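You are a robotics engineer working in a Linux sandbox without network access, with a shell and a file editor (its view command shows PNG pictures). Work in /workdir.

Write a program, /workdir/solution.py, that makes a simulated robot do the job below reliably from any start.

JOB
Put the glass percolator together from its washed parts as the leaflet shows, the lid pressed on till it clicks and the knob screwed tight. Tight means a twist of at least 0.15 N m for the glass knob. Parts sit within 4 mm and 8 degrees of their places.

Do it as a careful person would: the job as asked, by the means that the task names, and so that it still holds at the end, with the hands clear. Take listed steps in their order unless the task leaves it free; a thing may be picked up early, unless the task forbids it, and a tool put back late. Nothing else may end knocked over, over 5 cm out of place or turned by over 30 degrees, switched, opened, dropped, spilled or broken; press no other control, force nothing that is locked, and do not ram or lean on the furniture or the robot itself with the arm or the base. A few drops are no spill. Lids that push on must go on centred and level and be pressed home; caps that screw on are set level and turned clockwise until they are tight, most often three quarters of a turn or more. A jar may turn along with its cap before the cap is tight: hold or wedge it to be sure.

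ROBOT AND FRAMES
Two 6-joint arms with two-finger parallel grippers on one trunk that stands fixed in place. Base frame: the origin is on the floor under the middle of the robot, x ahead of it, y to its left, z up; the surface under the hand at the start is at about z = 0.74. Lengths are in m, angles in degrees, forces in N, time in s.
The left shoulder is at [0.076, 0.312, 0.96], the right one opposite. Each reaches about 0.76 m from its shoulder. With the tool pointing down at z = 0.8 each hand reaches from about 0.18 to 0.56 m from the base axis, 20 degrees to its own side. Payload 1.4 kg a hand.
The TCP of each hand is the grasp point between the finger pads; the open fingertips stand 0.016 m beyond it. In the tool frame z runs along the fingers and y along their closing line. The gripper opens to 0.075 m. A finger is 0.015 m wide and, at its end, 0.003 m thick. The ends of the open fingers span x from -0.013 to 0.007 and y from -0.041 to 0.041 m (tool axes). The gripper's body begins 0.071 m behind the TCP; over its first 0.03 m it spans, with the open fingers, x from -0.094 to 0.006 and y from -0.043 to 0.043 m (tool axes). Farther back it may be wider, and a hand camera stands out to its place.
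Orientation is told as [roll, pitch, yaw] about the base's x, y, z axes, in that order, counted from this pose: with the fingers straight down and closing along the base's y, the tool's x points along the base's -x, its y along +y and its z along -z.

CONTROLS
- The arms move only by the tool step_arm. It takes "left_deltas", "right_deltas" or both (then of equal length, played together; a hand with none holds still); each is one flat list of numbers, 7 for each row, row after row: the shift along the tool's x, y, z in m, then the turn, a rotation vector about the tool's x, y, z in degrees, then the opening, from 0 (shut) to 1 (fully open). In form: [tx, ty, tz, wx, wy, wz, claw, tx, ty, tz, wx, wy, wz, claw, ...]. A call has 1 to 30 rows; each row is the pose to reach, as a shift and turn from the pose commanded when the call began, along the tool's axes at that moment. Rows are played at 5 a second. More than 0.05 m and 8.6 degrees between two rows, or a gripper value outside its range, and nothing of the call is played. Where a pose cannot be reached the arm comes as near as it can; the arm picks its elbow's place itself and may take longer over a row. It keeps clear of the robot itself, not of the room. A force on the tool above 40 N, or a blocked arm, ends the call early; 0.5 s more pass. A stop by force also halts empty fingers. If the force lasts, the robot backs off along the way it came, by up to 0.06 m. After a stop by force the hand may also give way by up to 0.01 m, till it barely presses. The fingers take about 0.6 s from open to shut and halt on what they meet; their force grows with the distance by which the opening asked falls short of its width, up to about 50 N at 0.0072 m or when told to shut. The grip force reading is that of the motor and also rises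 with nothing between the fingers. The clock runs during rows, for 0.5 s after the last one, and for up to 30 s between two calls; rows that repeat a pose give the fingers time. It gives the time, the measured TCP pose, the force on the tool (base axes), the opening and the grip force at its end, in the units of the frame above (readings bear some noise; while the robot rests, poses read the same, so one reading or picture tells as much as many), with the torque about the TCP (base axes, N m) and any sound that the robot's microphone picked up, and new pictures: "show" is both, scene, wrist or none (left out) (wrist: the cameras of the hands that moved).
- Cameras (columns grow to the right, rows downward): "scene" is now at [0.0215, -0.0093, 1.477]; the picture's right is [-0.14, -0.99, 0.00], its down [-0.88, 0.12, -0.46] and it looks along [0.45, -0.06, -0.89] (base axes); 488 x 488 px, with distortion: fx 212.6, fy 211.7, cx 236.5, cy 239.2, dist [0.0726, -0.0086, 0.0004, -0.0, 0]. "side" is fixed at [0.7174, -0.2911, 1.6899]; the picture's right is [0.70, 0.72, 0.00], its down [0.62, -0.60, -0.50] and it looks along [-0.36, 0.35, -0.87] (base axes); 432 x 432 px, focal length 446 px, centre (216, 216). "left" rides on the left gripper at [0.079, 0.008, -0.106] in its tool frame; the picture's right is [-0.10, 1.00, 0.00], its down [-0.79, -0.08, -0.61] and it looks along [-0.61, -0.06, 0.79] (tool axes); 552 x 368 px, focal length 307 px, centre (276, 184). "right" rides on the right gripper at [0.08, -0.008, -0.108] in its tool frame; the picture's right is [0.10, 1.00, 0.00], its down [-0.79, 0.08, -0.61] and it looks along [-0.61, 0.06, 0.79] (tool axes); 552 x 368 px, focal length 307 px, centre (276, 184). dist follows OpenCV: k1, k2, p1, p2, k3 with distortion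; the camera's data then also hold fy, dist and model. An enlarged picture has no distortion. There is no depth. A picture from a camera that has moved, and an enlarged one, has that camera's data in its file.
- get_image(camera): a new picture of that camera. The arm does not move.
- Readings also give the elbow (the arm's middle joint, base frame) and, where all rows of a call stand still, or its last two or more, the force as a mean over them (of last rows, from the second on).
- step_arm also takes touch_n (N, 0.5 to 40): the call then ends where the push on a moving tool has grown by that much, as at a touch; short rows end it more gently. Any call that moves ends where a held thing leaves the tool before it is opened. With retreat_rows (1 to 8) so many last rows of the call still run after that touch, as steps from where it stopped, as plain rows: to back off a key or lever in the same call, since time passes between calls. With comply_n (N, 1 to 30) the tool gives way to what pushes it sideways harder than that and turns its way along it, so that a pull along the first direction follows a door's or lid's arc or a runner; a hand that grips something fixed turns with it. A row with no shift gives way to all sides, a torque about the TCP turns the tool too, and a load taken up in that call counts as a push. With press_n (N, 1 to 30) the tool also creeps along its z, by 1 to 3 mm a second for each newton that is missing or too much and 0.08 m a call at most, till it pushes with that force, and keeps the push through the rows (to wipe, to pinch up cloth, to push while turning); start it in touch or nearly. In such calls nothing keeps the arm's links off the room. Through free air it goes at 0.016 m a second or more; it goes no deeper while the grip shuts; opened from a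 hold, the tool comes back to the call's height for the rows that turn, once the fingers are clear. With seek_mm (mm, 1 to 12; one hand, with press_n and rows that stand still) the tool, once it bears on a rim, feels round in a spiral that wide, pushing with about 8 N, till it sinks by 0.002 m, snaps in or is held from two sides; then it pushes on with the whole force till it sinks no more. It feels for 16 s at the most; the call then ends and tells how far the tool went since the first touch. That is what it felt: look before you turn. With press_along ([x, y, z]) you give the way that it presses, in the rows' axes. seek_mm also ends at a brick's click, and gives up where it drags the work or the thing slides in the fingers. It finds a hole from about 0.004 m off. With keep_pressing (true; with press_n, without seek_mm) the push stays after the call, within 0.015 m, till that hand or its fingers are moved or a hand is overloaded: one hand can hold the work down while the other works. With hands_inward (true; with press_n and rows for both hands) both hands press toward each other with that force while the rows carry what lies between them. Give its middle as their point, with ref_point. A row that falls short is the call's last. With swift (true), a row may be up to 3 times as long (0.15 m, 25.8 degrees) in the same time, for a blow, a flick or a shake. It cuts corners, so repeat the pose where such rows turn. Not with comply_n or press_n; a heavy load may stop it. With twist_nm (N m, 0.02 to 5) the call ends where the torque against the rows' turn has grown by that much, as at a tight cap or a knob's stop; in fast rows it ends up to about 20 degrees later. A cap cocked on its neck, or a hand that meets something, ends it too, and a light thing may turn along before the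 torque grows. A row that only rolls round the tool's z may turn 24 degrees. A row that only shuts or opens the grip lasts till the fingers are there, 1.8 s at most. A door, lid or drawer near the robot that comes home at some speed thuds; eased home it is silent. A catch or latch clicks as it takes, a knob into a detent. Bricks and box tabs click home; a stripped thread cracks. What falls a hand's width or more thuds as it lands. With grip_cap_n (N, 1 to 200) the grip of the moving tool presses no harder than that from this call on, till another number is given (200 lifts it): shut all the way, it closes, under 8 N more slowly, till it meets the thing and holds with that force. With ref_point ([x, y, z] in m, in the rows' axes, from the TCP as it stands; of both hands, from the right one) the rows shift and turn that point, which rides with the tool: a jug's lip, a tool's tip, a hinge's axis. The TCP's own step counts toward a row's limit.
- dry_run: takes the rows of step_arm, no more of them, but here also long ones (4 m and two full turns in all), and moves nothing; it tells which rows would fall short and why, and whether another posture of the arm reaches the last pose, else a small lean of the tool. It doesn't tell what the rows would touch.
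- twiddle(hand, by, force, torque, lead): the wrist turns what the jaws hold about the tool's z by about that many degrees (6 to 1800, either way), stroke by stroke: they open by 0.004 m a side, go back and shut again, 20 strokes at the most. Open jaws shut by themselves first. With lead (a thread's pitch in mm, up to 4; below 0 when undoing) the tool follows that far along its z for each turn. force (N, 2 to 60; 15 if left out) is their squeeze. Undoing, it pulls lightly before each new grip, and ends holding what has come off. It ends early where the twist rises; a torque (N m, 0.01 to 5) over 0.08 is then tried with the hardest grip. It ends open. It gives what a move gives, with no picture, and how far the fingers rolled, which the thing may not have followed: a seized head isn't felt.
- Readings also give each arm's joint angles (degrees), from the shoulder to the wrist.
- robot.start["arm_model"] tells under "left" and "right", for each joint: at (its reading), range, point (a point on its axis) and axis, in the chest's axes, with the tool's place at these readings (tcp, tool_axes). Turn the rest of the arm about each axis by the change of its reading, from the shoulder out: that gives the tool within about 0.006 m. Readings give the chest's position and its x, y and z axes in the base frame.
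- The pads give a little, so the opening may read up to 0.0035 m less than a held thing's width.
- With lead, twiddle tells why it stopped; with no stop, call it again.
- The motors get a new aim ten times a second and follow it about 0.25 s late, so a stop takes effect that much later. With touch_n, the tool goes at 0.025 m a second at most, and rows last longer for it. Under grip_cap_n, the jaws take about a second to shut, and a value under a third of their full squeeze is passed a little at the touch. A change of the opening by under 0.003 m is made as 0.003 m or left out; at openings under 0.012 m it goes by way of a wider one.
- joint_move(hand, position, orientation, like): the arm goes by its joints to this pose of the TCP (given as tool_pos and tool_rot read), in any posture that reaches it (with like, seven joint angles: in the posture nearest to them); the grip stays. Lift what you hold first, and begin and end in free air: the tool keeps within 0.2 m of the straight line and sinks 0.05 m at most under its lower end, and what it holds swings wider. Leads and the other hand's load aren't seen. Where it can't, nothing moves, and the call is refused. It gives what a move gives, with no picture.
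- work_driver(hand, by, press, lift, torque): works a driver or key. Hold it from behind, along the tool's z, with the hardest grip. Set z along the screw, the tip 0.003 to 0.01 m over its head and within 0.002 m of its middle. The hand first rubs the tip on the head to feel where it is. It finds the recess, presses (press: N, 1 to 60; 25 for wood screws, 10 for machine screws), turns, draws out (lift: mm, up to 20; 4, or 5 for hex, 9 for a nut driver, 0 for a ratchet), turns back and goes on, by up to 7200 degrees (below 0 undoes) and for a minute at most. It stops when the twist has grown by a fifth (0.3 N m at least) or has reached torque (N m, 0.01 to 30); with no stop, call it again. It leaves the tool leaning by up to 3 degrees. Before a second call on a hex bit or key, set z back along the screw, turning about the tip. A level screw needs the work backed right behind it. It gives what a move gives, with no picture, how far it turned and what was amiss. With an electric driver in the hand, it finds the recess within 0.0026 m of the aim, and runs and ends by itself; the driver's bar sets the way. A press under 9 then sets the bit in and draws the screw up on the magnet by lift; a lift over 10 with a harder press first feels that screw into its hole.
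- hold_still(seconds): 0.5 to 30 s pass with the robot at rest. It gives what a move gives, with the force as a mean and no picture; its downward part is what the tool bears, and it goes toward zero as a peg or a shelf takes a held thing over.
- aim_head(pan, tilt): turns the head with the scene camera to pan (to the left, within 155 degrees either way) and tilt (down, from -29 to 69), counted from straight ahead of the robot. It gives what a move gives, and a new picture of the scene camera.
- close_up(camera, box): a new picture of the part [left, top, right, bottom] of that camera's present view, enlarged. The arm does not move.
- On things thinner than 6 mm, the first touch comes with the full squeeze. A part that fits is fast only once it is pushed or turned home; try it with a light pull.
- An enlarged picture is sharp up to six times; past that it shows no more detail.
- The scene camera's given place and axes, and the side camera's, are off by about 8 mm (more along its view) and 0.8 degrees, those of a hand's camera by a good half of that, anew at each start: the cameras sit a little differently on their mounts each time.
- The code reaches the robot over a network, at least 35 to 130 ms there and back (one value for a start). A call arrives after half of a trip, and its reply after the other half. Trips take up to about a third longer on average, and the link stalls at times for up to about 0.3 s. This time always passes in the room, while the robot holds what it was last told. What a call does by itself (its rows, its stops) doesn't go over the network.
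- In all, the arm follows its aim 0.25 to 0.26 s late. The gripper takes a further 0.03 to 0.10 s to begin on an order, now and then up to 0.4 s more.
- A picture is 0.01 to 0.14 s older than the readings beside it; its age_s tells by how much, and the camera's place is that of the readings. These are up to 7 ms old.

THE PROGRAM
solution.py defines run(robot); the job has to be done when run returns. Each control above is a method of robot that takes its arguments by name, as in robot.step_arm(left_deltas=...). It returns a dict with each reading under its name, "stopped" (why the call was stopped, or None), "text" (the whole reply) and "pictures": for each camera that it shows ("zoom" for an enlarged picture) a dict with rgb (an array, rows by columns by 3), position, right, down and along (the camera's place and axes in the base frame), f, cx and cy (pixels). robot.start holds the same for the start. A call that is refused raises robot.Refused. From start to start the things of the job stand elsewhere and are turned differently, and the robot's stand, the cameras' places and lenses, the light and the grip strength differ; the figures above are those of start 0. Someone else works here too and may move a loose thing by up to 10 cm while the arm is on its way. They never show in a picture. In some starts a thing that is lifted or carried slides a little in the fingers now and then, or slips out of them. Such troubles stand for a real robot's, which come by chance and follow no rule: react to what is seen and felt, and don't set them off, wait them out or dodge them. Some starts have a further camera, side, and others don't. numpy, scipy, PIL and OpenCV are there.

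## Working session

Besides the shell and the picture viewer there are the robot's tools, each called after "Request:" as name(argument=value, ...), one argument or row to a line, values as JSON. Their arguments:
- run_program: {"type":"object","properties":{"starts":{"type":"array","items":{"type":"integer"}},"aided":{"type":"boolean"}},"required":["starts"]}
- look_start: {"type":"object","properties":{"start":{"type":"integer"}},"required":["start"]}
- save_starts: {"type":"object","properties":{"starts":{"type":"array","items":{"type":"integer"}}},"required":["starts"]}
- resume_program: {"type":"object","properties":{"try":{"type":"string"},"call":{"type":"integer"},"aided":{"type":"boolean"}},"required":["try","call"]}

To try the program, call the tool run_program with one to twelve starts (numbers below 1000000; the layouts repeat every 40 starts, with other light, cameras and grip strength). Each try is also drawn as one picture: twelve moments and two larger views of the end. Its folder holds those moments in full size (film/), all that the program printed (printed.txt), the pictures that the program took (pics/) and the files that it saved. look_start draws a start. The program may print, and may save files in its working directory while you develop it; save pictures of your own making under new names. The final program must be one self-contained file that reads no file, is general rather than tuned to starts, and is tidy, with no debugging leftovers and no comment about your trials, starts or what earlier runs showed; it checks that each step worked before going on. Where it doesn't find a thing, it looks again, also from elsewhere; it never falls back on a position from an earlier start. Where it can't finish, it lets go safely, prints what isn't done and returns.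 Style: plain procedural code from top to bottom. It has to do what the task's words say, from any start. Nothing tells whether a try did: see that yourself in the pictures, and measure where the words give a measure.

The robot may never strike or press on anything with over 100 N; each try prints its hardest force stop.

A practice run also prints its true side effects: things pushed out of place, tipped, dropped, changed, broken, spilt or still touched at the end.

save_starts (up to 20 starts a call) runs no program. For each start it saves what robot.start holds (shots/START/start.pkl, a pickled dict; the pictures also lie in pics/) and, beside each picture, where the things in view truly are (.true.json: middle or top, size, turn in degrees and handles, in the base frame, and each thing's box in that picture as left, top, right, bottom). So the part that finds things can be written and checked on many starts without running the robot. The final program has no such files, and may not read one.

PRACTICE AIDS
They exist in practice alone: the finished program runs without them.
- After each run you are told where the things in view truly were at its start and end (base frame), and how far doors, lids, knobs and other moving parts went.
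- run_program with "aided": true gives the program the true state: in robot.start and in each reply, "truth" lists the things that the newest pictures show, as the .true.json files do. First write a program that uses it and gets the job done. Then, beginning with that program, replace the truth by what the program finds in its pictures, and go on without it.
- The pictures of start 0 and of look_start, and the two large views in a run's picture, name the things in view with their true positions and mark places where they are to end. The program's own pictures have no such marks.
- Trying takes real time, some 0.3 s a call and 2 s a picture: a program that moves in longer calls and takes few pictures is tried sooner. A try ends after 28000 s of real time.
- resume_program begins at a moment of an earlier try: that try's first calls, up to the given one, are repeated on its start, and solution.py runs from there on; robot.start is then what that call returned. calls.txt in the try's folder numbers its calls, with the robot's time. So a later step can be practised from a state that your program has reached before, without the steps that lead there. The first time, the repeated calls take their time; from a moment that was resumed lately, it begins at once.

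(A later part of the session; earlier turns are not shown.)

```bash
cd /workdir; ls; wc -l src/*; cat dev/b.sh; cat src/a_head.py src/b_arm.py
```

```text
dev
pics
runs
shots
solution.py
src
src_ctx2
src_ctx3
start0
tmp
   87 src/a_head.py
  172 src/b_arm.py
  129 src/c_plan.py
  308 src/d_vision.py
   83 src/e_eye.py
  243 src/f_survey.py
  191 src/g_pick.py
  208 src/h_place.py
   99 src/i_knob.py
   92 src/j_route.py
   68 src/k_main.py
   62 src/x_collect.py
  120 src/x_dev.py
   62 src/x_survey.py
   11 src/x_t.py
    1 src/y_t.py
 1936 total
#!/bin/bash
cd /workdir; dev/build.sh $(cd src; ls [a-w]_*.py) "$@"
"""Put the glass percolator together.

The head camera finds the parts. Each part is then picked and set in its place under the eye of the hand's
own camera, which fits edge models of the parts to its pictures. Lengths are in m and angles in degrees,
except in the edge models, which are written in mm. Poses are 4 x 4 frames in the base frame; a part's own
frame has its origin in the middle of its underside and z along its axis.
"""
import cv2
import numpy as np
from scipy.spatial import ConvexHull
from scipy.spatial.transform import Rotation

TABLE = 0.74
UP = np.array([0.0, 0.0, 1.0])
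DOWN = np.diag([-1.0, 1.0, -1.0])
HANDS = ("left", "right")
FULL_GAP = 0.075

POT, STEM, SPRING, COLLAR = "percolator pot", "pump stem", "basket spring", "brass collar"
BASKET, FILTER, PLATE, LID = "coffee basket", "mesh filter", "spreader plate", "pot lid"
RING, KNOB = "sealing ring", "glass knob"
ORDER = (STEM, SPRING, COLLAR, BASKET, FILTER, PLATE, LID, RING, KNOB)

# Outer radius and height of each part.
SIZE = {POT: (0.046, 0.133), STEM: (0.028, 0.142), SPRING: (0.007, 0.018), COLLAR: (0.010, 0.009),
        BASKET: (0.030, 0.036), FILTER: (0.0265, 0.020), PLATE: (0.030, 0.015), LID: (0.046, 0.032),
        RING: (0.020, 0.004), KNOB: (0.019, 0.028)}


class Trouble(Exception):
    """A step did not work out."""


# ---------------------------------------------------------------- geometry

def unit(v):
    return v / np.linalg.norm(v, axis=-1, keepdims=True)


def turn(vector):
    return Rotation.from_rotvec(vector).as_matrix()


def turn_of(rot):
    return Rotation.from_matrix(rot).as_rotvec()


def frame(rot, pos):
    out = np.zeros(np.broadcast_shapes(np.shape(rot)[:-2], np.shape(pos)[:-1]) + (4, 4))
    out[..., :3, :3], out[..., :3, 3], out[..., 3, 3] = rot, pos, 1
    return out


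def upright(pos):
    return frame(np.eye(3), pos)


def shifted(pose, by):
    return frame(pose[..., :3, :3], pose[..., :3, 3] + by)


def carry(pose, points):
    return points @ np.swapaxes(pose[..., :3, :3], -1, -2) + (pose[:3, 3] if pose.ndim == 2 else pose[..., None, :3, 3])


def swing(a, b):
    """The smallest rotation that takes direction a to direction b."""
    cross = np.cross(a, b)
    return turn(unit(cross + 1e-12) * np.arctan2(np.linalg.norm(cross), a @ b))


def angle_between(a, b):
    return np.degrees(np.arctan2(np.linalg.norm(np.cross(a, b)), a @ b))


def attitude(yaw, pitch, roll=0.0):
    angles = np.stack(np.broadcast_arrays(roll, pitch, yaw), -1)
    return Rotation.from_euler("xyz", angles.reshape(-1, 3), degrees=True).as_matrix().reshape(angles.shape + (3,)) @ DOWN


def heading(v):
    return np.degrees(np.arctan2(v[..., 1], v[..., 0]))


def level(yaw):
    return np.stack([np.cos(np.radians(yaw)), np.sin(np.radians(yaw)), 0.0 * yaw], -1)


# ---------------------------------------------------------------- the arms

JOINTS = [0, 1, 3, 4, 5, 6]
FRICTION = np.array([0.52, 1.6, 1.0, 1.3, 1.15, 0.92])
STIFFNESS = np.radians([80.0, 80, 80, 10, 10, 10])


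def new_arm(robot, hand):
    """The state of one arm. q is what its motors read; error is how far its joints (degrees) and its base
    (degrees about x and y, mm) truly lie from what they read, and doubt is the covariance of that."""
    start = robot.start
    given = {key: np.array(value, float) for key, value in start["arm_model"][hand].items()}
    arm = {"robot": robot, "hand": hand, "at": given["at"][JOINTS], "limits": given["range"][JOINTS].T,
           "axis": unit(given["axis"][JOINTS]), "point": given["point"][JOINTS],
           "tool": frame(Rotation.from_matrix(given["tool_axes"].T).as_matrix(), given["tcp"]),
           "chest": upright(start["chest position"]), "drift": np.eye(4), "error": np.zeros(11),
           "sag": np.zeros(6), "friction": FRICTION.copy(), "kick": np.array([FRICTION, FRICTION]),
           "gap": FULL_GAP, "held": None, "heard": ""}
    arm["base"] = carry(arm["chest"], arm["point"][0])
    note_reading(arm, start)
    arm["aim"] = arm["q"]
    return arm


def forward(arm, q):
    """For joint angles (any number of sets): the tool's pose, and each joint's axis and a point on it."""
    angles = np.radians(q - arm["at"])[..., None, None]
    pose = np.broadcast_to(arm["drift"] @ arm["chest"], np.shape(q)[:-1] + (4, 4))
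    axes, points = [], []
    for j, (axis, point) in enumerate(zip(arm["axis"], arm["point"])):
        axes.append(pose[..., :3, :3] @ axis)
        points.append(pose[..., :3, :3] @ point + pose[..., :3, 3])
        k = np.cross(np.eye(3), axis)
        rot = np.eye(3) + np.sin(angles[..., j, :, :]) * k + (1 - np.cos(angles[..., j, :, :])) * (k @ k)
        pose = pose @ frame(rot, point - rot @ point)
    return pose @ arm["tool"], np.stack(axes, -2), np.stack(points, -2)


def jacobian(axes, points, at):
    """Shift of the point (m) and turn (rad) for a degree of each joint."""
    return np.radians(np.swapaxes(np.concatenate([np.cross(axes, at[..., None, :] - points), axes], -1), -1, -2))


def inverse(arm, goal, seed=None, margin=3.0):
    """Joint angles for tool poses, and by how much (m) each is missed."""
    low, high = arm["limits"] + [[margin], [-margin]]
    low[2], high[2] = 14.0, 150.0
    if seed is None:
        seed = np.zeros(goal.shape[:-2] + (6,)) + [0, 45, 85, 30, 90, 0]
        seed[..., 0] = heading(goal[..., :3, 3] - arm["base"]) * arm["axis"][0, 2]
    q = np.clip(seed + np.zeros(goal.shape[:-2] + (6,)), low, high)
    weight = np.array([1, 1, 1, 0.3, 0.3, 0.3])
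    for _ in range(30):
        pose, axes, points = forward(arm, q)
        spin = turn_of((goal[..., :3, :3] @ np.swapaxes(pose[..., :3, :3], -1, -2)).reshape(-1, 3, 3))
        error = np.concatenate([goal[..., :3, 3] - pose[..., :3, 3], spin.reshape(q.shape[:-1] + (3,))], -1) * weight
        if np.abs(error).max() < 1e-5:
            break
        jac = jacobian(axes, points, pose[..., :3, 3]) * weight[:, None]
        back = np.swapaxes(jac, -1, -2)
        step = np.linalg.solve(back @ jac + 2e-8 * np.eye(6), back @ error[..., None])[..., 0]
        q = np.clip(q + step / np.maximum(1, np.abs(step).max(-1, keepdims=True) / 25), low, high)
    return q, np.linalg.norm(error, axis=-1)


def note_reading(arm, reply):
    hand = arm["hand"]
    q = np.array(reply[hand + "_joint angles"])[JOINTS]
    pose, axes, points = forward(arm, q)
    jac = jacobian(axes, points, pose[:3, 3])[:3]
    rounding = carry(arm["drift"], np.array(reply[hand + "_tool_pos"])) - pose[:3, 3]
    arm["q"] = q + jac.T @ np.linalg.solve(jac @ jac.T + 1e-6 * np.eye(3), rounding)
    arm["opening"], arm["force"] = reply[hand + "_finger_gap"], np.array(reply[hand + "_contact_force"])
    arm["reply"] = reply


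def joints(arm):
    return arm["q"] + arm["error"][:6]


def tool_pose(arm):
    return forward(arm, joints(arm))[0]


def send(arm, aims, gap=None, **options):
    """Play motor aims, one to a row."""
    arm["gap"] = arm["gap"] if gap is None else gap
    aims = np.clip(aims, arm["limits"][0] + 0.3, arm["limits"][1] - 0.3)
    poses = [forward(arm, arm["aim"])[0]]
    for pose in forward(arm, aims)[0]:
        shift, spin = pose[:3, 3] - poses[-1][:3, 3], turn_of(pose[:3, :3] @ poses[-1][:3, :3].T)
        count = int(max(np.linalg.norm(shift) / 0.045, np.degrees(np.linalg.norm(spin)) / 8)) + 1
        poses += [frame(turn(-spin * k / count) @ pose[:3, :3], pose[:3, 3] - shift * k / count) for k in range(count)][::-1]
    arm["aim"] = aims[-1]
    for first in range(0, len(poses) - 1, 30):
        steps = np.linalg.inv(poses[first]) @ np.array(poses[first + 1:first + 31])
        claw = np.full(len(steps), min(arm["gap"] / FULL_GAP, 1.0))
        rows = np.c_[steps[:, :3, 3], np.degrees(turn_of(steps[:, :3, :3])), claw]
        reply = arm["robot"].step_arm(**{arm["hand"] + "_deltas": rows.ravel().tolist()}, **options)
        arm["heard"] += " " + (reply.get("heard") or "")
        for each in (arm, arm["other"]):
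            note_reading(each, reply)
        if reply["stopped"] or "out of reach" in reply["text"]:
            for each in (arm, arm["other"]) if reply["stopped"] else (arm,):
                each["aim"] = each["q"]
            raise Trouble("the %s arm stopped: %s" % (arm["hand"], reply["stopped"] or "out of reach"))


def glide(arm, path, gap=None, pace=1.0, free=True):
    """Go through these joint angles. Each motor is aimed ahead by as much as its friction holds it back,
    which is learnt from the moves that end in free air."""
    path = np.vstack([joints(arm), path]) - arm["error"][:6]
    fine = np.vstack([np.linspace(a, b, 12, endpoint=False) for a, b in zip(path, path[1:])] + [path[-1]])
    poses = forward(arm, fine)[0]
    spin = np.degrees(np.linalg.norm(turn_of(poses[1:, :3, :3] @ np.swapaxes(poses[:-1, :3, :3], 1, 2)), axis=1))
    shift = np.linalg.norm(np.diff(poses[:, :3, 3], axis=0), axis=1)
    length = np.r_[0, np.cumsum(np.max([shift / 0.022, spin / 4.0, np.abs(np.diff(fine, axis=0)).max(1) / 5], 0) + 1e-9)]
    share = np.linspace(0, 1, int(length[-1] / pace) + 3)
    share -= 0.08 * np.sin(2 * np.pi * share) - 0.12 * share * (1 - share)
    rows = np.array([np.interp(share * length[-1], length, column) for column in fine.T]).T
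    way, aims = np.zeros(6), []
    for before, row in zip(rows, rows[1:]):
        way = np.clip(way + (row - before) / 0.25, -1, 1)
        aims.append(row + arm["sag"] + way * arm["friction"])
    send(arm, aims + [aims[-1]] * 2 + [rows[-1] + arm["sag"]], gap)
    moved = np.abs(rows[-1] - rows[max(0, len(rows) - 4)]) > 0.8
    short = np.clip(rows[-1] - arm["q"], -0.6, 0.6) * moved * free
    arm["sag"] += 0.2 * short
    arm["friction"] = np.clip(arm["friction"] + 0.2 * short * way, 0.5 * FRICTION, 2 * FRICTION)


def set_gap(arm, gap, **options):
    send(arm, [arm["q"] + arm["sag"]] * 3, gap, **options)


def way_to(arm, point, goal, used):
    """By how much these three joints have to turn to bring a point that rides with the tool to the goal."""
    step = np.zeros(6)
    for _ in range(2):
        pose, axes, points = forward(arm, joints(arm) + step)
        at = carry(pose, point)
        step[used] += np.linalg.solve(jacobian(axes, points, at)[:3, used], goal - at)
    return step


def creep(arm, step, tolerance):
    """Turn the joints by small angles, with short kicks against their friction, till each is within its tolerance."""
    goal = arm["q"] + step
    for _ in range(10):
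        before, want = arm["q"], np.abs(goal - arm["q"])
        way = np.sign(goal - before) * (want > tolerance)
        if not way.any():
            break
        side = (way > 0).astype(int), np.arange(6)
        rest = before + arm["sag"]
        send(arm, [rest + way * (arm["kick"][side] + 1.2 * want)] * 2 + [rest + way * want])
        short = np.abs(way) * want - (arm["q"] - before) * way
        arm["kick"][side] += np.clip(0.5 * short + 0.06 * FRICTION * (short > 0.75 * want), -0.15, 0.25)
        arm["kick"] = np.clip(arm["kick"], 0.4 * FRICTION, 2.2 * FRICTION)


def strain(arm, q, point, force, torque=(0, 0, 0)):
    """How far the motors have to be aimed beyond q for the tool to exert this force and torque at a point of its own."""
    pose, axes, points = forward(arm, q)
    return np.r_[force, torque] @ np.degrees(jacobian(axes, points, carry(pose, point))) / STIFFNESS


def press(arm, point, force):
    """Push straight down with a point of the tool."""
    aim = arm["q"] + arm["sag"] + strain(arm, joints(arm), point, -force * UP)
    send(arm, list(np.linspace(arm["aim"], aim, 4)[1:]) + [aim] * 2)
```

```bash
cd /workdir; cat src/c_plan.py src/d_vision.py src/e_eye.py
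```

```text
# ---------------------------------------------------------------- keeping clear

# Balls (x, y, z, radius in mm, tool frame) that fill one finger, y counted from its pad, and the hand.
FINGER_BALLS = np.array([[-10, 2, 12, 4], [-3, 2, 12, 4], [3, 2, 12, 4], [0, 4, 0, 7], [-10, 4, 0, 7], [-19, 4, 0, 7],
                         [-3, 7, -18, 10], [-18, 7, -18, 10], [-33, 7, -18, 10], [-8, 11, -42, 14], [-32, 11, -42, 14],
                         [-56, 11, -42, 14], [-82, 12, -55, 13]]) / 1000
HAND_BALLS = np.array([[x, y, -82, 25] for x in (-73, -44, -15) for y in (-25, 25)]
                      + [[-44, 0, -120, 35], [-44, 0, -160, 35], [10, 0, -110, 12], [45, 0, -110, 12], [80, 0, -112, 24]]) / 1000
PLATFORM = np.array([[-0.2, -0.47, 0.80], [0.155, 0.47, 0.895]])
BOARD = np.array([[-0.085, -0.032, 0], [0.085, 0.032, 0.014]])


def body_balls(arm, q, gap, held=None):
    """Centres and radii of the balls that fill the hand, what it holds, and the arm from the elbow on."""
    pose, _, points = forward(arm, q)
    finger = FINGER_BALLS + [0, gap / 2, 0, 0]
    own = np.vstack([finger, finger * [1, -1, 1, 1], HAND_BALLS] + ([] if held is None else [held]))
    wrist, elbow, bend = carry(pose, np.array([[-0.044, 0, -0.165]]))[..., 0, :], points[..., 2, :], points[..., 3, :]
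    links = [wrist + (points[..., 4, :] - wrist) * share for share in (0, 0.9, 1.8)]
    links += [bend + (elbow - bend) * share for share in (0, 0.25, 0.5, 0.75)]
    return np.concatenate([carry(pose, own[:, :3]), np.stack(links, -2)], -2), np.r_[own[:, 3], np.full(len(links), 0.04)]


def part_balls(name, pose):
    """Balls that fill a part at this pose."""
    radius, height = SIZE[name]
    size = min(height / 2, radius, 0.008)
    rim = [[*(level(a)[:2] * (radius - size)), size, size] for a in range(0, 360, 30)]
    balls = np.array(rim + [[0, 0, z, size] for z in np.arange(size, height, 0.015)])
    return np.c_[carry(pose, balls[:, :3]), balls[:, 3]]


def posts(world, skip=()):
    """What stands on the table, as upright cylinders: x, y, radius and the height of the top."""
    out = [[0.0, 0.0, 0.05, 1.6]]
    for name, pose in world["parts"].items():
        radius, height = SIZE[name][0], SIZE[name][1] + (name == POT) * (0.045 if LID in world["stack"] else 0.015)
        if name in skip:
            continue
        if name == STEM and pose[2, 2] > 0.9:
            out += [[*pose[:2, 3], 0.008, pose[2, 3] + height], [*pose[:2, 3], radius, pose[2, 3] + 0.015]]
        else:
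            ends = carry(pose, np.outer(np.linspace(0, height, 5), UP))
            out += [[x, y, radius, z + radius * np.hypot(*pose[:2, 2])] for x, y, z in ends[0 if pose[2, 2] < 0.9 else 4:]]
    if POT in world["parts"]:
        pot = world["parts"][POT]
        for reach, radius, top in ((0.06, 0.012, 0.122), (0.082, 0.014, 0.122), (-0.06, 0.014, 0.135)):
            out.append([*carry(pot, np.array([reach, 0, 0]))[:2], radius, TABLE + top])
    return np.array(out)


def box_distance(points, low, high):
    beyond = np.maximum(low - points, points - high)
    return np.linalg.norm(np.maximum(beyond, 0), axis=-1) + np.minimum(beyond.max(-1), 0)


def clearance(world, arm, q, gap, held=None, skip=(), mind_other=False):
    """For each set of joint angles the least distance to the things on the table and to the robot itself."""
    centres, radii = body_balls(arm, q, gap, held)
    stand = np.vstack([posts(world, skip), [*arm["base"][:2], 0.05, 1.01]])
    aside = np.linalg.norm(centres[..., None, :2] - stand[:, :2], axis=-1) - stand[:, 2]
    above = centres[..., None, 2] - stand[:, 3]
    room = (np.hypot(np.maximum(aside, 0), np.maximum(above, 0)) + np.minimum(np.maximum(aside, above), 0)).min(-1)
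    room = np.minimum(room, box_distance(centres, *PLATFORM))
    for pose, low, high in world["boxes"]:
        room = np.minimum(room, box_distance(carry(np.linalg.inv(pose), centres), low, high))
    # The table is no hindrance to the fingers and what they hold.
    rest = np.r_[np.zeros(2 * len(FINGER_BALLS)), np.ones(len(HAND_BALLS)), np.zeros(0 if held is None else len(held)), np.ones(7)]
    room = np.minimum(room, centres[..., 2] - TABLE + 0.04 * (1 - rest))
    if world["board"] is not None:
        on_board = any(world["parts"][name][2, 3] > TABLE + 0.01 for name in skip if name in world["parts"])
        above = box_distance(carry(np.linalg.inv(world["board"]), centres), *BOARD)
        room = np.minimum(room, above + 0.04 * (1 - rest) * on_board)
    if mind_other:
        far, far_radii = body_balls(arm["other"], joints(arm["other"]), arm["other"]["gap"])
        far, far_radii = far[2 * len(FINGER_BALLS) - 1:], far_radii[2 * len(FINGER_BALLS) - 1:]
        room = np.minimum(room, (np.linalg.norm(centres[..., None, :] - far, axis=-1) - far_radii - 0.02).min(-1))
    return (room - radii).min(-1)


def load(arm):
    return None if arm["held"] is None else part_balls(arm["held"], arm["grasp"])


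def raised(arm, q, heights, reaches):
    """Postures above this one: at each height, and drawn in to each reach."""
    pose = forward(arm, q)[0]
    out = pose[:3, 3] - arm["base"]
    goals = [frame(pose[:3, :3], np.r_[arm["base"][:2] + out[:2] * min(1, reach / np.hypot(*out[:2])), max(z, pose[2, 3])])
             for z in heights for reach in reaches]
    return inverse(arm, np.array(goals), q)[0]


def travel(world, arm, goal, gap=None, skip=()):
    """Move to these joint angles by the shortest of some ways that keeps clear of everything."""
    gap = arm["gap"] if gap is None else gap
    width = arm["opening"] if arm["held"] else max(gap, arm["opening"])
    start = joints(arm)
    heights, reaches = (0.82, 0.87, 0.92, 0.97, 1.02, 1.06), (0.8, 0.42, 0.3)
    ups, downs = raised(arm, start, heights, reaches), raised(arm, goal, heights, reaches)
    ways = [[start, start, goal, goal]] + [[start, a, b, goal] for a, b in zip(ups, downs)]
    ways += [[start, a, goal, goal] for a in ups] + [[start, start, b, goal] for b in downs]
    ways = np.array(ways)
    samples = np.concatenate([np.linspace(ways[:, k], ways[:, k + 1], n) for k, n in enumerate((8, 24, 8))])
    tips = forward(arm, samples)[0][..., :3, 3]
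    length = np.linalg.norm(np.diff(tips, axis=0), axis=-1).sum(0)
    best, best_cost = None, np.inf
    for k in np.argsort(length):
        if length[k] > best_cost:
            break
        room = clearance(world, arm, samples[:, k], width, load(arm), skip, True)
        ends = [room[i] + 0.25 * np.linalg.norm(tips[:, k] - tips[i, k], axis=1) for i in (0, -1)]
        lack = np.maximum(np.minimum(np.minimum(*ends), 0.035) - room, 0).max()
        if length[k] + 40 * lack < best_cost:
            best, best_cost, best_lack = ways[k], length[k] + 40 * lack, lack
    if best_lack > 0.025:
        raise Trouble("there is no clear way for the %s arm" % arm["hand"])
    glide(arm, best[1:], gap)


def park(world, arm):
    """Fold the arm away to its own side, out of the head camera's view."""
    side = 1 if arm["hand"] == "left" else -1
    goal = frame(attitude(75 * side, 0), np.r_[(arm["base"] + 0.2 * level(75 * side))[:2], 0.99])
    q = inverse(arm, goal)[0]
    if np.abs(q - joints(arm)).max() > 8:
        travel(world, arm, q)


# ---------------------------------------------------------------- edge models in pictures

def prepare(shot, camera=None):
    """A picture with its gradients. The camera's frame is the picture's own unless one is given."""
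    rgb = shot["rgb"].astype(np.float32)
    red, green, blue = np.moveaxis(rgb, 2, 0)
    lab = cv2.GaussianBlur(np.dstack([rgb.mean(2), (red - blue) * 0.6, (red + blue - 2 * green) * 0.35]), (0, 0), 0.8)
    gx, gy = cv2.Sobel(lab, -1, 1, 0, scale=0.125), cv2.Sobel(lab, -1, 0, 1, scale=0.125)
    return {"rgb": shot["rgb"], "lab": lab, "gx": gx, "gy": gy, "free": np.ones(lab.shape[:2], bool),
            "grain": float(np.median(np.sqrt((gx[::3, ::3] ** 2 + gy[::3, ::3] ** 2).sum(2)))),
            "camera": camera_of(shot) if camera is None else camera,
            "f": shot["f"], "centre": np.array([shot["cx"], shot["cy"]]) - 0.5}


def camera_of(shot):
    return frame(Rotation.from_matrix(np.c_[shot["right"], shot["down"], shot["along"]]).as_matrix(), shot["position"])


def project(pic, points):
    x = (points - pic["camera"][:3, 3]) @ pic["camera"][:3, :3]
    return pic["centre"] + pic["f"] * x[..., :2] / np.maximum(x[..., 2:], 1e-3), x[..., 2]


def ray(pic, uv):
    x = (np.asarray(uv, float) - pic["centre"]) / pic["f"]
    return np.concatenate([x, np.ones_like(x[..., :1])], -1) @ pic["camera"][:3, :3].T


def onto_plane(pic, uv, z):
    eye, way = pic["camera"][:3, 3], ray(pic, uv)
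    return eye + way * (z - eye[2]) / np.minimum(way[..., 2:], -1e-3)


def edge_offsets(pic, uv, normal, reach):
    """For each point the offset along its normal to the best edge nearby, and that edge's strength (0 to 1)."""
    s = np.arange(-np.ceil(reach) - 1, np.ceil(reach) + 1.01, 0.5 if reach < 8 else 1.0)
    tangent = np.c_[-normal[:, 1], normal[:, 0]]
    across, sideways = 0, 0
    for shift in (-1.5, 0, 1.5):
        xy = ((uv + shift * tangent)[:, None] + s[:, None] * normal[:, None]).astype(np.float32)
        gx, gy = (cv2.remap(pic[k], xy, None, cv2.INTER_LINEAR) for k in ("gx", "gy"))
        across = across + (gx * normal[:, :1, None] + gy * normal[:, 1:, None]) / 3
        sideways = sideways + (gx * tangent[:, :1, None] + gy * tangent[:, 1:, None]) / 3
    g = np.linalg.norm(across, axis=2)
    clean = np.maximum(g ** 2 - 6 * (sideways ** 2).sum(2), 0)
    strength = (clean / (g ** 2 + (1.5 * pic["grain"] + 0.8) ** 2))[:, 1:-1]
    peak = (g[:, 1:-1] >= g[:, :-2]) & (g[:, 1:-1] > g[:, 2:])
    merit = peak * strength * g[:, 1:-1] ** 0.3 * np.exp(-(s[1:-1] / reach) ** 2 * 1.5)
    k, i = merit.argmax(1), np.arange(len(uv))
    a, b, c = g[i, k], g[i, k + 1], g[i, k + 2]
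    fine = np.clip(0.5 * (a - c) / np.minimum(a - 2 * b + c, -1e-6), -0.5, 0.5)
    return s[k + 1] + fine * (s[1] - s[0]), np.where(merit[i, k] > 0, strength[i, k], 0)


NEAR, FAR = 1, -1


def circle(r, z, half=0, bulge=0.0):
    """A round edge, or its near or far half. With a bulge it is the outline of a rounded edge of that radius
    round this circle: the outer outline, or below zero the inner one."""
    a = np.linspace(0, 2 * np.pi, 8 * int(4.5 + r / 5), endpoint=False)
    return np.column_stack(np.broadcast_arrays(r * np.cos(a), r * np.sin(a), z, -np.sin(a), np.cos(a), 0, bulge, half))


def flanks(r, low, high):
    """The two outlines of a cylinder."""
    z = np.linspace(low, high, 7 + 2 * int((high - low) / 8))[1:-1]
    return np.vstack([np.column_stack(np.broadcast_arrays(0, 0, z, 0, 0, 1, side, 0)) for side in (r, -r)])


def wire(points, radius):
    """The two outlines of a bent wire."""
    along = unit(np.gradient(points, axis=0))
    return np.vstack([np.column_stack([points, along, np.full(len(points), side), np.zeros(len(points))])
                      for side in (radius, -radius)])


def coil(r, turns, heights, radius):
    t = np.linspace(turns[0], turns[-1], 180)
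    return wire(np.c_[r * np.cos(2 * np.pi * t), r * np.sin(2 * np.pi * t), np.interp(t, turns, heights)], radius)


def model(profile, *edges):
    """Edges, and the profile (r, z, r, z, ...) of a solid of revolution just inside them that hides what is behind."""
    e = np.vstack(edges)
    return {"at": e[:, :3] / 1000, "along": e[:, 3:6], "bulge": e[:, 6] / 1000, "half": e[:, 7],
            "profile": np.reshape(profile, (-1, 2)) / 1000}


MODELS = {
    POT: model([45.6, 106, 45.6, 116], circle(44.61, 132), circle(41.89, 131.2), circle(45.83, 117.9, NEAR),
               circle(45.83, 104.6, NEAR), circle(44.11, 117.7, FAR), circle(44.11, 103.7, FAR), flanks(44.96, 8, 100)),
    STEM: model([0, 0.3, 27.5, 0.3, 27.5, 3.6, 7, 13, 3.6, 13, 3.6, 55.6, 7.2, 55.6, 7.2, 57, 3.6, 57, 3.6, 140.2, 2, 141.9, 0, 141.9],
                circle(27.9, 3.9, FAR), circle(27.9, 4.25, NEAR), flanks(3.88, 16, 54), flanks(3.88, 60, 139),
                circle(3.88, 140.45), circle(2.19, 142.1), circle(7.52, 57.3)),
    SPRING: model([], coil(5.82, [0, 0.72, 5.3, 6.02], [0.8, 0.85, 17.35, 17.4], 0.63)),
    COLLAR: model([4.8, 0.3, 9.3, 0.3, 9.3, 8.6, 5.6, 8.6, 4.8, 0.3], circle(8.86, 8.11, FAR, 1.02), circle(8.86, 1.02, NEAR, 1.02),
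                  flanks(9.88, 1, 8), circle(5.43, 9.1, NEAR), circle(4.58, 7.98, FAR), circle(9.9, 8.4, NEAR)),
    BASKET: model([5, 0.3, 29, 0.3, 29.5, 2, 29.5, 35.6, 28.2, 35.6, 28.2, 2, 5.9, 2, 5.9, 35.5, 5, 35.5, 5, 0.3],
                  circle(29.93, 35.9), circle(27.86, 35.9), circle(28.55, 1.38, NEAR, 1.38), flanks(29.93, 2, 34),
                  circle(6.18, 35.85), circle(4.52, 35.85), flanks(6.18, 10, 34)),
    FILTER: model([7.5, 0.3, 26, 0.3, 26, 1.2, 10, 1.2, 10, 18.6, 7.5, 18.6, 7.5, 0.3],
                  circle(26.4, 1.57, FAR), circle(26.4, 1.39, NEAR), circle(9.65, 18.6, FAR, 0.71), flanks(10.36, 3, 19),
                  circle(7.03, 19.72, NEAR), circle(7.1, 19.52, FAR), circle(10.36, 1.84, NEAR)),
    PLATE: model([5, 0.3, 29, 0.3, 29, 1.5, 8.4, 1.5, 8.4, 13.5, 7.5, 14.5, 5, 14.5, 5, 0.3],
                 circle(29.47, 1.83), circle(6.87, 13.5, FAR, 1.96), flanks(8.83, 3, 14), circle(4.55, 14.9),
                 circle(8.17, 15, NEAR), circle(8.83, 1.83, NEAR)),
    LID: model([40, 0.3, 40, 7.3, 45.5, 7.3, 45.5, 9.6, 19, 17.9, 13.7, 17.9, 13.7, 31.5, 12.2, 31.5, 12.2, 15],
               circle(45.86, 9.87), circle(45.86, 7.02, NEAR), circle(14, 31.86), circle(11.85, 31.86),
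               flanks(14, 20, 31), circle(14, 18.17, NEAR)),
    RING: model([16.1, 0.6, 19.4, 0.6, 19.4, 2.7, 16.1, 2.7, 16.1, 0.6], circle(19.05, 2.49, FAR, 0.85),
                circle(19.05, 0.85, NEAR, 0.85), circle(16.36, 2.54, NEAR, -0.8), circle(16.36, 0.8, FAR, -0.8)),
    KNOB: model([0, 0.3, 18.6, 0.3, 18.6, 17.4, 16.8, 22.7, 10, 27.6, 0, 27.6], circle(19.02, 17.62), circle(17.07, 22.98),
                circle(9.97, 28.03), circle(18.72, 0.3, NEAR, 0.3), flanks(19.02, 1, 17)),
}


def behind_solid(profile, points, eye):
    """Which points a solid of revolution hides from the eye (all in the solid's frame)."""
    way = unit(eye - points)
    rise = np.where(np.abs(way[:, 2:]) < 1e-4, 1e-4, way[:, 2:])
    r0, z0 = profile[:-1].T
    dr, dz = np.diff(profile, axis=0).T
    t0, dt = (z0 - points[:, 2:]) / rise, dz / rise
    ax, ay = points[:, :1] + way[:, :1] * t0, points[:, 1:2] + way[:, 1:2] * t0
    bx, by = way[:, :1] * dt, way[:, 1:2] * dt
    a, b, c = bx * bx + by * by - dr * dr, ax * bx + ay * by - r0 * dr, ax * ax + ay * ay - r0 * r0
    root = b * b - a * c
    out = np.zeros(len(points), bool)
    for sign in (-1, 1):
        s = (-b + sign * np.sqrt(np.maximum(root, 0))) / np.where(a == 0, 1e-18, a)
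        out |= ((root > 1e-9 * b * b) & (s >= 0) & (s <= 1) & (t0 + s * dt > 0.0005)).any(1)
    return out


def behind_hull(planes, points, eye, margin=0.0004):
    """Which points a convex body, given by its planes, hides from the eye."""
    here, there = points @ planes[:, :3].T + planes[:, 3] - margin, planes[:, :3] @ eye + planes[:, 3] - margin
    cut = here / np.where(here == there, 1e-12, here - there)
    enter = np.where(here > 0, np.where(there > 0, np.inf, cut), 0).max(1)
    return enter < np.where((there > 0) & (here <= 0), cut, 1).min(1)


def outline(m, pose, pic):
    """The model's edge points in the base frame, their pixels, their normals there, and which can be seen."""
    camera = pic["camera"][:3, 3]
    eye = (camera - pose[:3, 3]) @ pose[:3, :3]
    t, bulge = m["along"], m["bulge"][:, None]
    v = eye - m["at"]
    v = v - t * (v * t).sum(1, keepdims=True)
    lean = np.minimum(np.abs(bulge) / np.linalg.norm(v, axis=1, keepdims=True), 1)
    local = m["at"] + bulge * np.sqrt(1 - lean ** 2) * np.cross(t, unit(v)) + np.abs(bulge) * lean * unit(v)
    points = carry(pose, local)
    uv, depth = project(pic, points)
    d = unit(project(pic, points + 1e-5 * t @ pose[:3, :3].T)[0] - uv + 1e-12)
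    seen = (depth > 0.02) & (m["half"] * ((eye - m["at"]) * m["at"])[:, :2].sum(1) >= 0)
    seen &= ~behind_solid(m["profile"], local, eye)
    if not len(m["profile"]):
        # A bare wire: its nearer runs hide the farther ones.
        spine, near = project(pic, carry(pose, m["at"][:len(uv) // 2]))
        width = 1.25 * m["bulge"][0] * pic["f"] / near
        seen &= ~((((uv[:, None] - spine) ** 2).sum(2) < width ** 2) & (near < depth[:, None] - 0.0008)).any(1)
    return points, uv, np.c_[d[:, 1], -d[:, 0]], seen


def in_view(pic, points, uv):
    """Which points lie in the picture and behind nothing that is known to be in the way."""
    camera = pic["camera"][:3, 3]
    seen = (uv > 2).all(1) & (uv < np.array(pic["free"].shape[::-1]) - 3).all(1)
    for planes in pic.get("hulls", ()):
        seen &= ~behind_hull(planes, points, camera)
    for profile, pose in pic.get("solids", ()):
        back = np.linalg.inv(pose)
        seen &= ~behind_solid(profile, carry(back, points), carry(back, camera))
    return seen


def fit(m, pose, pics, slack=(0.02, 0.02, 0.02, 6, 6, 0.01), prior=None, reaches=(6, 5, 4, 3, 2.5, 2, 2)):
    """Pull the model's pose onto the edges in the pictures. Slack is how far it may stray from the prior along the
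    base's axes and about its own. Gives the pose, the share of its edges that was found, and the covariance."""
    prior = pose if prior is None else prior
    stiff = np.diag(1 / np.square(np.r_[slack[:3], np.radians(slack[3:])]))
    stiff[3:, 3:] = prior[:3, :3] @ stiff[3:, 3:] @ prior[:3, :3].T
    score, info = 0.0, stiff
    for reach in reaches:
        rows, offsets, strengths, total = [], [], [], 0
        for pic in pics:
            points, uv, normal, seen = outline(m, pose, pic)
            total += seen.sum()
            seen &= in_view(pic, points, uv)
            if seen.sum() < 8:
                continue
            points, uv, normal = points[seen], uv[seen], normal[seen]
            offset, strength = edge_offsets(pic, uv, normal, reach)
            pull = np.c_[pic["f"] * normal, -((uv - pic["centre"]) * normal).sum(1)] @ pic["camera"][:3, :3].T
            pull /= project(pic, points)[1][:, None]
            rows.append(np.c_[pull, np.cross(points - pose[:3, 3], pull)])
            offsets.append(offset)
            strengths.append(strength)
        if not rows:
            return pose, 0.0, np.linalg.inv(stiff)
        rows, offsets, strengths = np.vstack(rows), np.concatenate(offsets), np.concatenate(strengths)
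        off = np.r_[pose[:3, 3] - prior[:3, 3], turn_of(pose[:3, :3] @ prior[:3, :3].T)]
        step = np.zeros(6)
        for width in np.geomspace(reach * 0.6, 0.45 + 0.1 * reach, 5):
            weight = 0.5 * strengths / (1 + ((offsets - rows @ step) / width) ** 2) ** 2
            info = rows.T @ (rows * weight[:, None]) + stiff
            step = np.linalg.solve(info, rows.T @ (weight * offsets) - stiff @ off)
        score = np.sum(strengths / (1 + (offsets - rows @ step) ** 4)) / max(len(rows), 0.3 * total)
        pose = frame(turn(step[3:]) @ pose[:3, :3], pose[:3, 3] + step[:3])
    return pose, score, np.linalg.inv(info)


def polish(m, found, pics, slack, prior):
    """Fit again from poses that look much alike, to get out of a fit to the wrong one of two close edges."""
    pivot = m["at"].mean(0)
    radius = np.linalg.norm(m["at"] - pivot, axis=1).mean()
    for _ in range(3):
        pose = found[0]
        middle = carry(pose, pivot)
        sight = middle - pics[0]["camera"][:3, 3]
        pixel = np.linalg.norm(sight) / pics[0]["f"]
        across = unit(np.cross(sight, pose[:3, 2]))
        guesses = []
        for sign in (-1, 1):
            rot = turn(across * sign * min(4 * pixel / radius, np.radians(slack[3])))
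            guesses += [frame(rot @ pose[:3, :3], middle + rot @ (pose[:3, 3] - middle)),
                        shifted(pose, sight * sign * 3 * pixel / radius), shifted(pose, pose[:3, 2] * sign * 5 * pixel)]
        best = max((fit(m, guess, pics, slack, prior, (4, 3, 2, 2)) for guess in guesses), key=lambda x: x[1])
        if best[1] < found[1] + 0.02:
            break
        found = best
    return found


def edge_field(pic, blur):
    """How strong the edges are, by doubled direction, as two channels."""
    if ("field", blur) not in pic:
        gx, gy = pic["gx"], pic["gy"]
        xx, yy, xy = ((a * b).sum(2) for a, b in ((gx, gx), (gy, gy), (gx, gy)))
        field = np.dstack([xx - yy, 2 * xy]) / (xx + yy + (2 * pic["grain"] + 1) ** 2)[..., None]
        pic["field", blur] = cv2.GaussianBlur(field * pic["free"][..., None], (0, 0), blur)
    return pic["field", blur]


def slide(m, pose, pic, window, blur=1.6, count=3):
    """Slide the model's outline over the picture by up to so many pixels: the best shifts, with their scores."""
    _, uv, normal, seen = outline(m, pose, pic)
    seen &= (uv > -window).all(1) & (uv < np.array(pic["free"].shape[::-1]) + window).all(1)
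    if seen.sum() < 8:
        return []
    uv, normal = np.rint(uv[seen]).astype(int), normal[seen]
    low, high = uv.min(0), uv.max(0)
    stamp = np.zeros((high[1] - low[1] + 1, high[0] - low[0] + 1, 2), np.float32)
    np.add.at(stamp, (uv[:, 1] - low[1], uv[:, 0] - low[0]), np.c_[normal[:, 0] ** 2 - normal[:, 1] ** 2, 2 * normal.prod(1)])
    shift = np.float32([[1, 0, window - low[0]], [0, 1, window - low[1]]])
    size = stamp.shape[1] + 2 * window, stamp.shape[0] + 2 * window
    area = cv2.warpAffine(edge_field(pic, blur), shift, size, flags=cv2.INTER_NEAREST)
    match = cv2.matchTemplate(area, stamp, cv2.TM_CCORR) / len(uv)
    v, u = np.nonzero(match >= cv2.dilate(match, np.ones((7, 7))))
    return [(match[v[k], u[k]], np.array([u[k], v[k]]) - window) for k in np.argsort(-match[v, u])[:count]]


def locate(m, poses, pic, aside=0.03, deep=0.02, tries=4, tilt=6.0, spin=0.01):
    """Search across and along the line of sight round each of the expected poses, then fit the best finds."""
    eye, found = pic["camera"][:3, 3], []
    for pose in poses:
        middle = carry(pose, m["at"].mean(0))
        z = project(pic, middle)[1]
        size = np.ptp(m["at"], axis=0).max() * pic["f"] / z
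        for dz in np.linspace(-deep, deep, 1 + 2 * int(deep / z * size / 7 + 0.6)) if deep / z * size > 2.8 else [0]:
            guess = shifted(pose, (middle - eye) * dz / z)
            for score, shift in slide(m, guess, pic, int(np.clip(aside * pic["f"] / z, 2, 250))):
                found.append((score, shifted(guess, pic["camera"][:3, :2] @ shift * (z + dz) / pic["f"])))
    found.sort(key=lambda x: -x[0])
    slack = (0.01, 0.01, 0.01, tilt, tilt, spin)
    fits = [(fit(m, guess, [pic], slack), guess) for _, guess in found[:tries]]
    best, guess = max(fits, key=lambda x: x[0][1], default=((poses[0], 0.0, None), None))
    if best[1] < 0.15:
        return best
    return polish(m, best, [pic], slack, frame(swing(best[0][:3, 2], guess[:3, 2]) @ best[0][:3, :3], best[0][:3, 3]))


# One finger's corners (x, distance from its pad, z in mm): its outline as its camera sees it, and its two bodies.
FINGER_OUTLINE = np.array([[-45.5, 1.64, -29.1], [-9.2, -0.22, 13.06], [4.39, 0.18, 15.85], [4.39, 2.85, 15.04],
                           [4.64, 7.59, -12.16], [4.88, 24.15, -52.24]])
FINGER_WAIST = [[4.6, 0.5, -12.2], [4.6, 7.6, -12.2], [-31, 0.9, -12.2], [-31, 7.6, -12.2]]
FINGER_BODIES = (FINGER_WAIST + [[4.4, 0, 15.9], [4.4, 2.9, 15.1], [-10, 0, 14], [-10, 2.9, 14]],
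                 FINGER_WAIST + [[5, 3, -64], [5, 25, -52], [6, 25, -64], [-73, 2.5, -64], [-73, 25, -64]])
RAILS = [[x, y, z] for x in (-94, 7) for y in (-62, 62) for z in (-62.5, -90)]


def both_fingers(corners, gap):
    return [(np.array(corners) + [0, gap * 500, 0]) * [1, side, 1] for side in (1, -1)]


def hand_picture(shot, tool, mount, gap):
    """A hand camera's picture, with the hand's own shape marked as being in the way."""
    pic = prepare(shot, tool @ mount)
    bodies = [carry(tool, np.array(c) / 1000) for c in [RAILS] + [f for b in FINGER_BODIES for f in both_fingers(b, gap)]]
    pic["hulls"] = [ConvexHull(corners).equations for corners in bodies]
    covered = np.zeros(pic["free"].shape, np.uint8)
    for corners in bodies:
        cv2.fillConvexPoly(covered, cv2.convexHull(np.rint(project(pic, corners)[0]).astype(np.int32)), 1)
    pic["free"] = cv2.dilate(covered, np.ones((7, 7))) == 0
    return pic



# ---------------------------------------------------------------- seeing with the hands

def snap(arm, points, margin):
    """An enlarged picture from the hand's camera that takes in these points and so much round them."""
    lens, size, tool = arm["lens"], arm["lens"]["size"], tool_pose(arm)
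    uv, depth = project(dict(lens, camera=tool @ arm["mount"]), points)
    pad = margin * lens["f"] / max(depth.min(), 0.05)
    low, high = np.clip(uv.min(0) - pad, 0, size), np.clip(uv.max(0) + pad, 0, size)
    half = size * np.clip(((high - low) / size).max(), 0.17, 0.99) / 2
    middle = np.clip((low + high) / 2, half, size - half)
    shot = arm["robot"].close_up(camera=arm["hand"], box=np.r_[middle - half, middle + half].tolist())["pictures"]["zoom"]
    return hand_picture(shot, tool, arm["mount"], arm["opening"])


def finger_model(gap):
    edges = []
    for corners in both_fingers(FINGER_OUTLINE, gap):
        for a, b in zip(corners, corners[1:]):
            points = np.linspace(a, b, int(np.linalg.norm(b - a) ** 0.7) + 3)[1:-1]
            edges.append(np.c_[points, np.tile(np.r_[unit(b - a), 0, 0], (len(points), 1))])
    return model([0, 0, 0, 0], *edges)


def find_mount(arm):
    """Find where the camera truly sits on the hand from the outlines of the fingers. Gives how well they fit."""
    mounts = []
    for gap in (0.025, 0.06):
        set_gap(arm, gap)
        fingers, tool = finger_model(arm["opening"]), tool_pose(arm)
        pic = snap(arm, carry(tool, fingers["at"]), 0.01)
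        pic["hulls"], pic["free"][:] = (), True
        pose = locate(fingers, [tool], pic, 0.012, 0.01, 8, tilt=0.4)[0]
        pose, score, _ = fit(fingers, pose, [pic], (0.004, 0.004, 0.004, 0.3, 0.3, 0.3), tool, (3, 2, 2))
        mounts.append((score, np.linalg.inv(pose) @ pic["camera"]))
    score, mount = max(mounts, key=lambda x: x[0])
    if score > 0.4:
        arm["mount"] = mount
    return score


def error_effect(arm, q, at):
    """How each of the arm's errors shifts a point that rides with the tool (mm) and tilts it (degrees)."""
    _, axes, points = forward(arm, q)
    effect = jacobian(np.vstack([axes, np.eye(3)[:2]]), np.vstack([points, arm["base"], arm["base"]]), at)
    return np.c_[np.vstack([1000 * effect[:3], np.degrees(effect[3:5])]), np.eye(5, 3)]


def correct(arm, effect, miss, noise):
    """One step of a Kalman filter on the arm's errors. A miss that is far too large is left out."""
    spread = effect @ arm["doubt"] @ effect.T + noise
    use = np.abs(miss) < 3.5 * np.sqrt(np.diag(spread))
    use[:2] = use[:2].all()
    gain = arm["doubt"] @ effect[use].T @ np.linalg.inv(spread[use][:, use])
    arm["error"] = arm["error"] + gain @ miss[use]
    arm["doubt"] = arm["doubt"] - gain @ effect[use] @ arm["doubt"]
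    rot = turn(np.radians(np.r_[arm["error"][6:8], 0]))
    arm["drift"] = frame(rot, arm["base"] - rot @ arm["base"] + arm["error"][8:] / 1000)


def ready_arm(arm):
    """What is known before the arm has seen anything: it sags, and its hand is turned more than it is shifted."""
    shot = arm["robot"].start["pictures"][arm["hand"]]
    arm["lens"] = {"f": shot["f"], "centre": np.array([shot["cx"], shot["cy"]]), "size": np.array(shot["rgb"].shape[1::-1], float)}
    arm["mount"] = np.linalg.inv(tool_pose(arm)) @ camera_of(shot)
    arm["error"][7] = -1.0
    arm["doubt"] = np.diag(np.square([0.7, 0.3, 0.3, 2.0, 1.3, 2.0, 0.25, 0.5, 15, 15, 15]))
    at = np.r_[arm["base"][:2] * 0.7 + [0.36, 0], 0.8]
    effect = error_effect(arm, inverse(arm, frame(attitude(0, -20), at))[0], at)[:3]
    correct(arm, effect, [0, 0, -3.7] - effect @ arm["error"], np.diag(np.square([8, 9, 4])))


def learn(arm, seen, cov, known, within=3):
    """Correct the arm's errors by a thing that is known to stand upright there, within so many mm.
    Gives its pose as seen after that."""
    in_tool = np.linalg.inv(tool_pose(arm)) @ seen
    miss = np.r_[1000 * (known - seen[:3, 3]), np.degrees(np.cross(seen[:3, 2], UP)[:2])]
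    scale = np.r_[1000, 1000, 1000, np.degrees([1, 1])]
    noise = 4 * cov[:5, :5] * np.outer(scale, scale) + np.diag(np.square([within, within, 0.8, 0.35, 0.35]))
    arm["doubt"] = arm["doubt"] + np.diag(np.square([0, 0, 0, 0.08, 0.08, 0.08, 0, 0, 0.4, 0.4, 0.2]))
    correct(arm, error_effect(arm, joints(arm), seen[:3, 3]), miss, noise)
    return tool_pose(arm) @ in_tool
```

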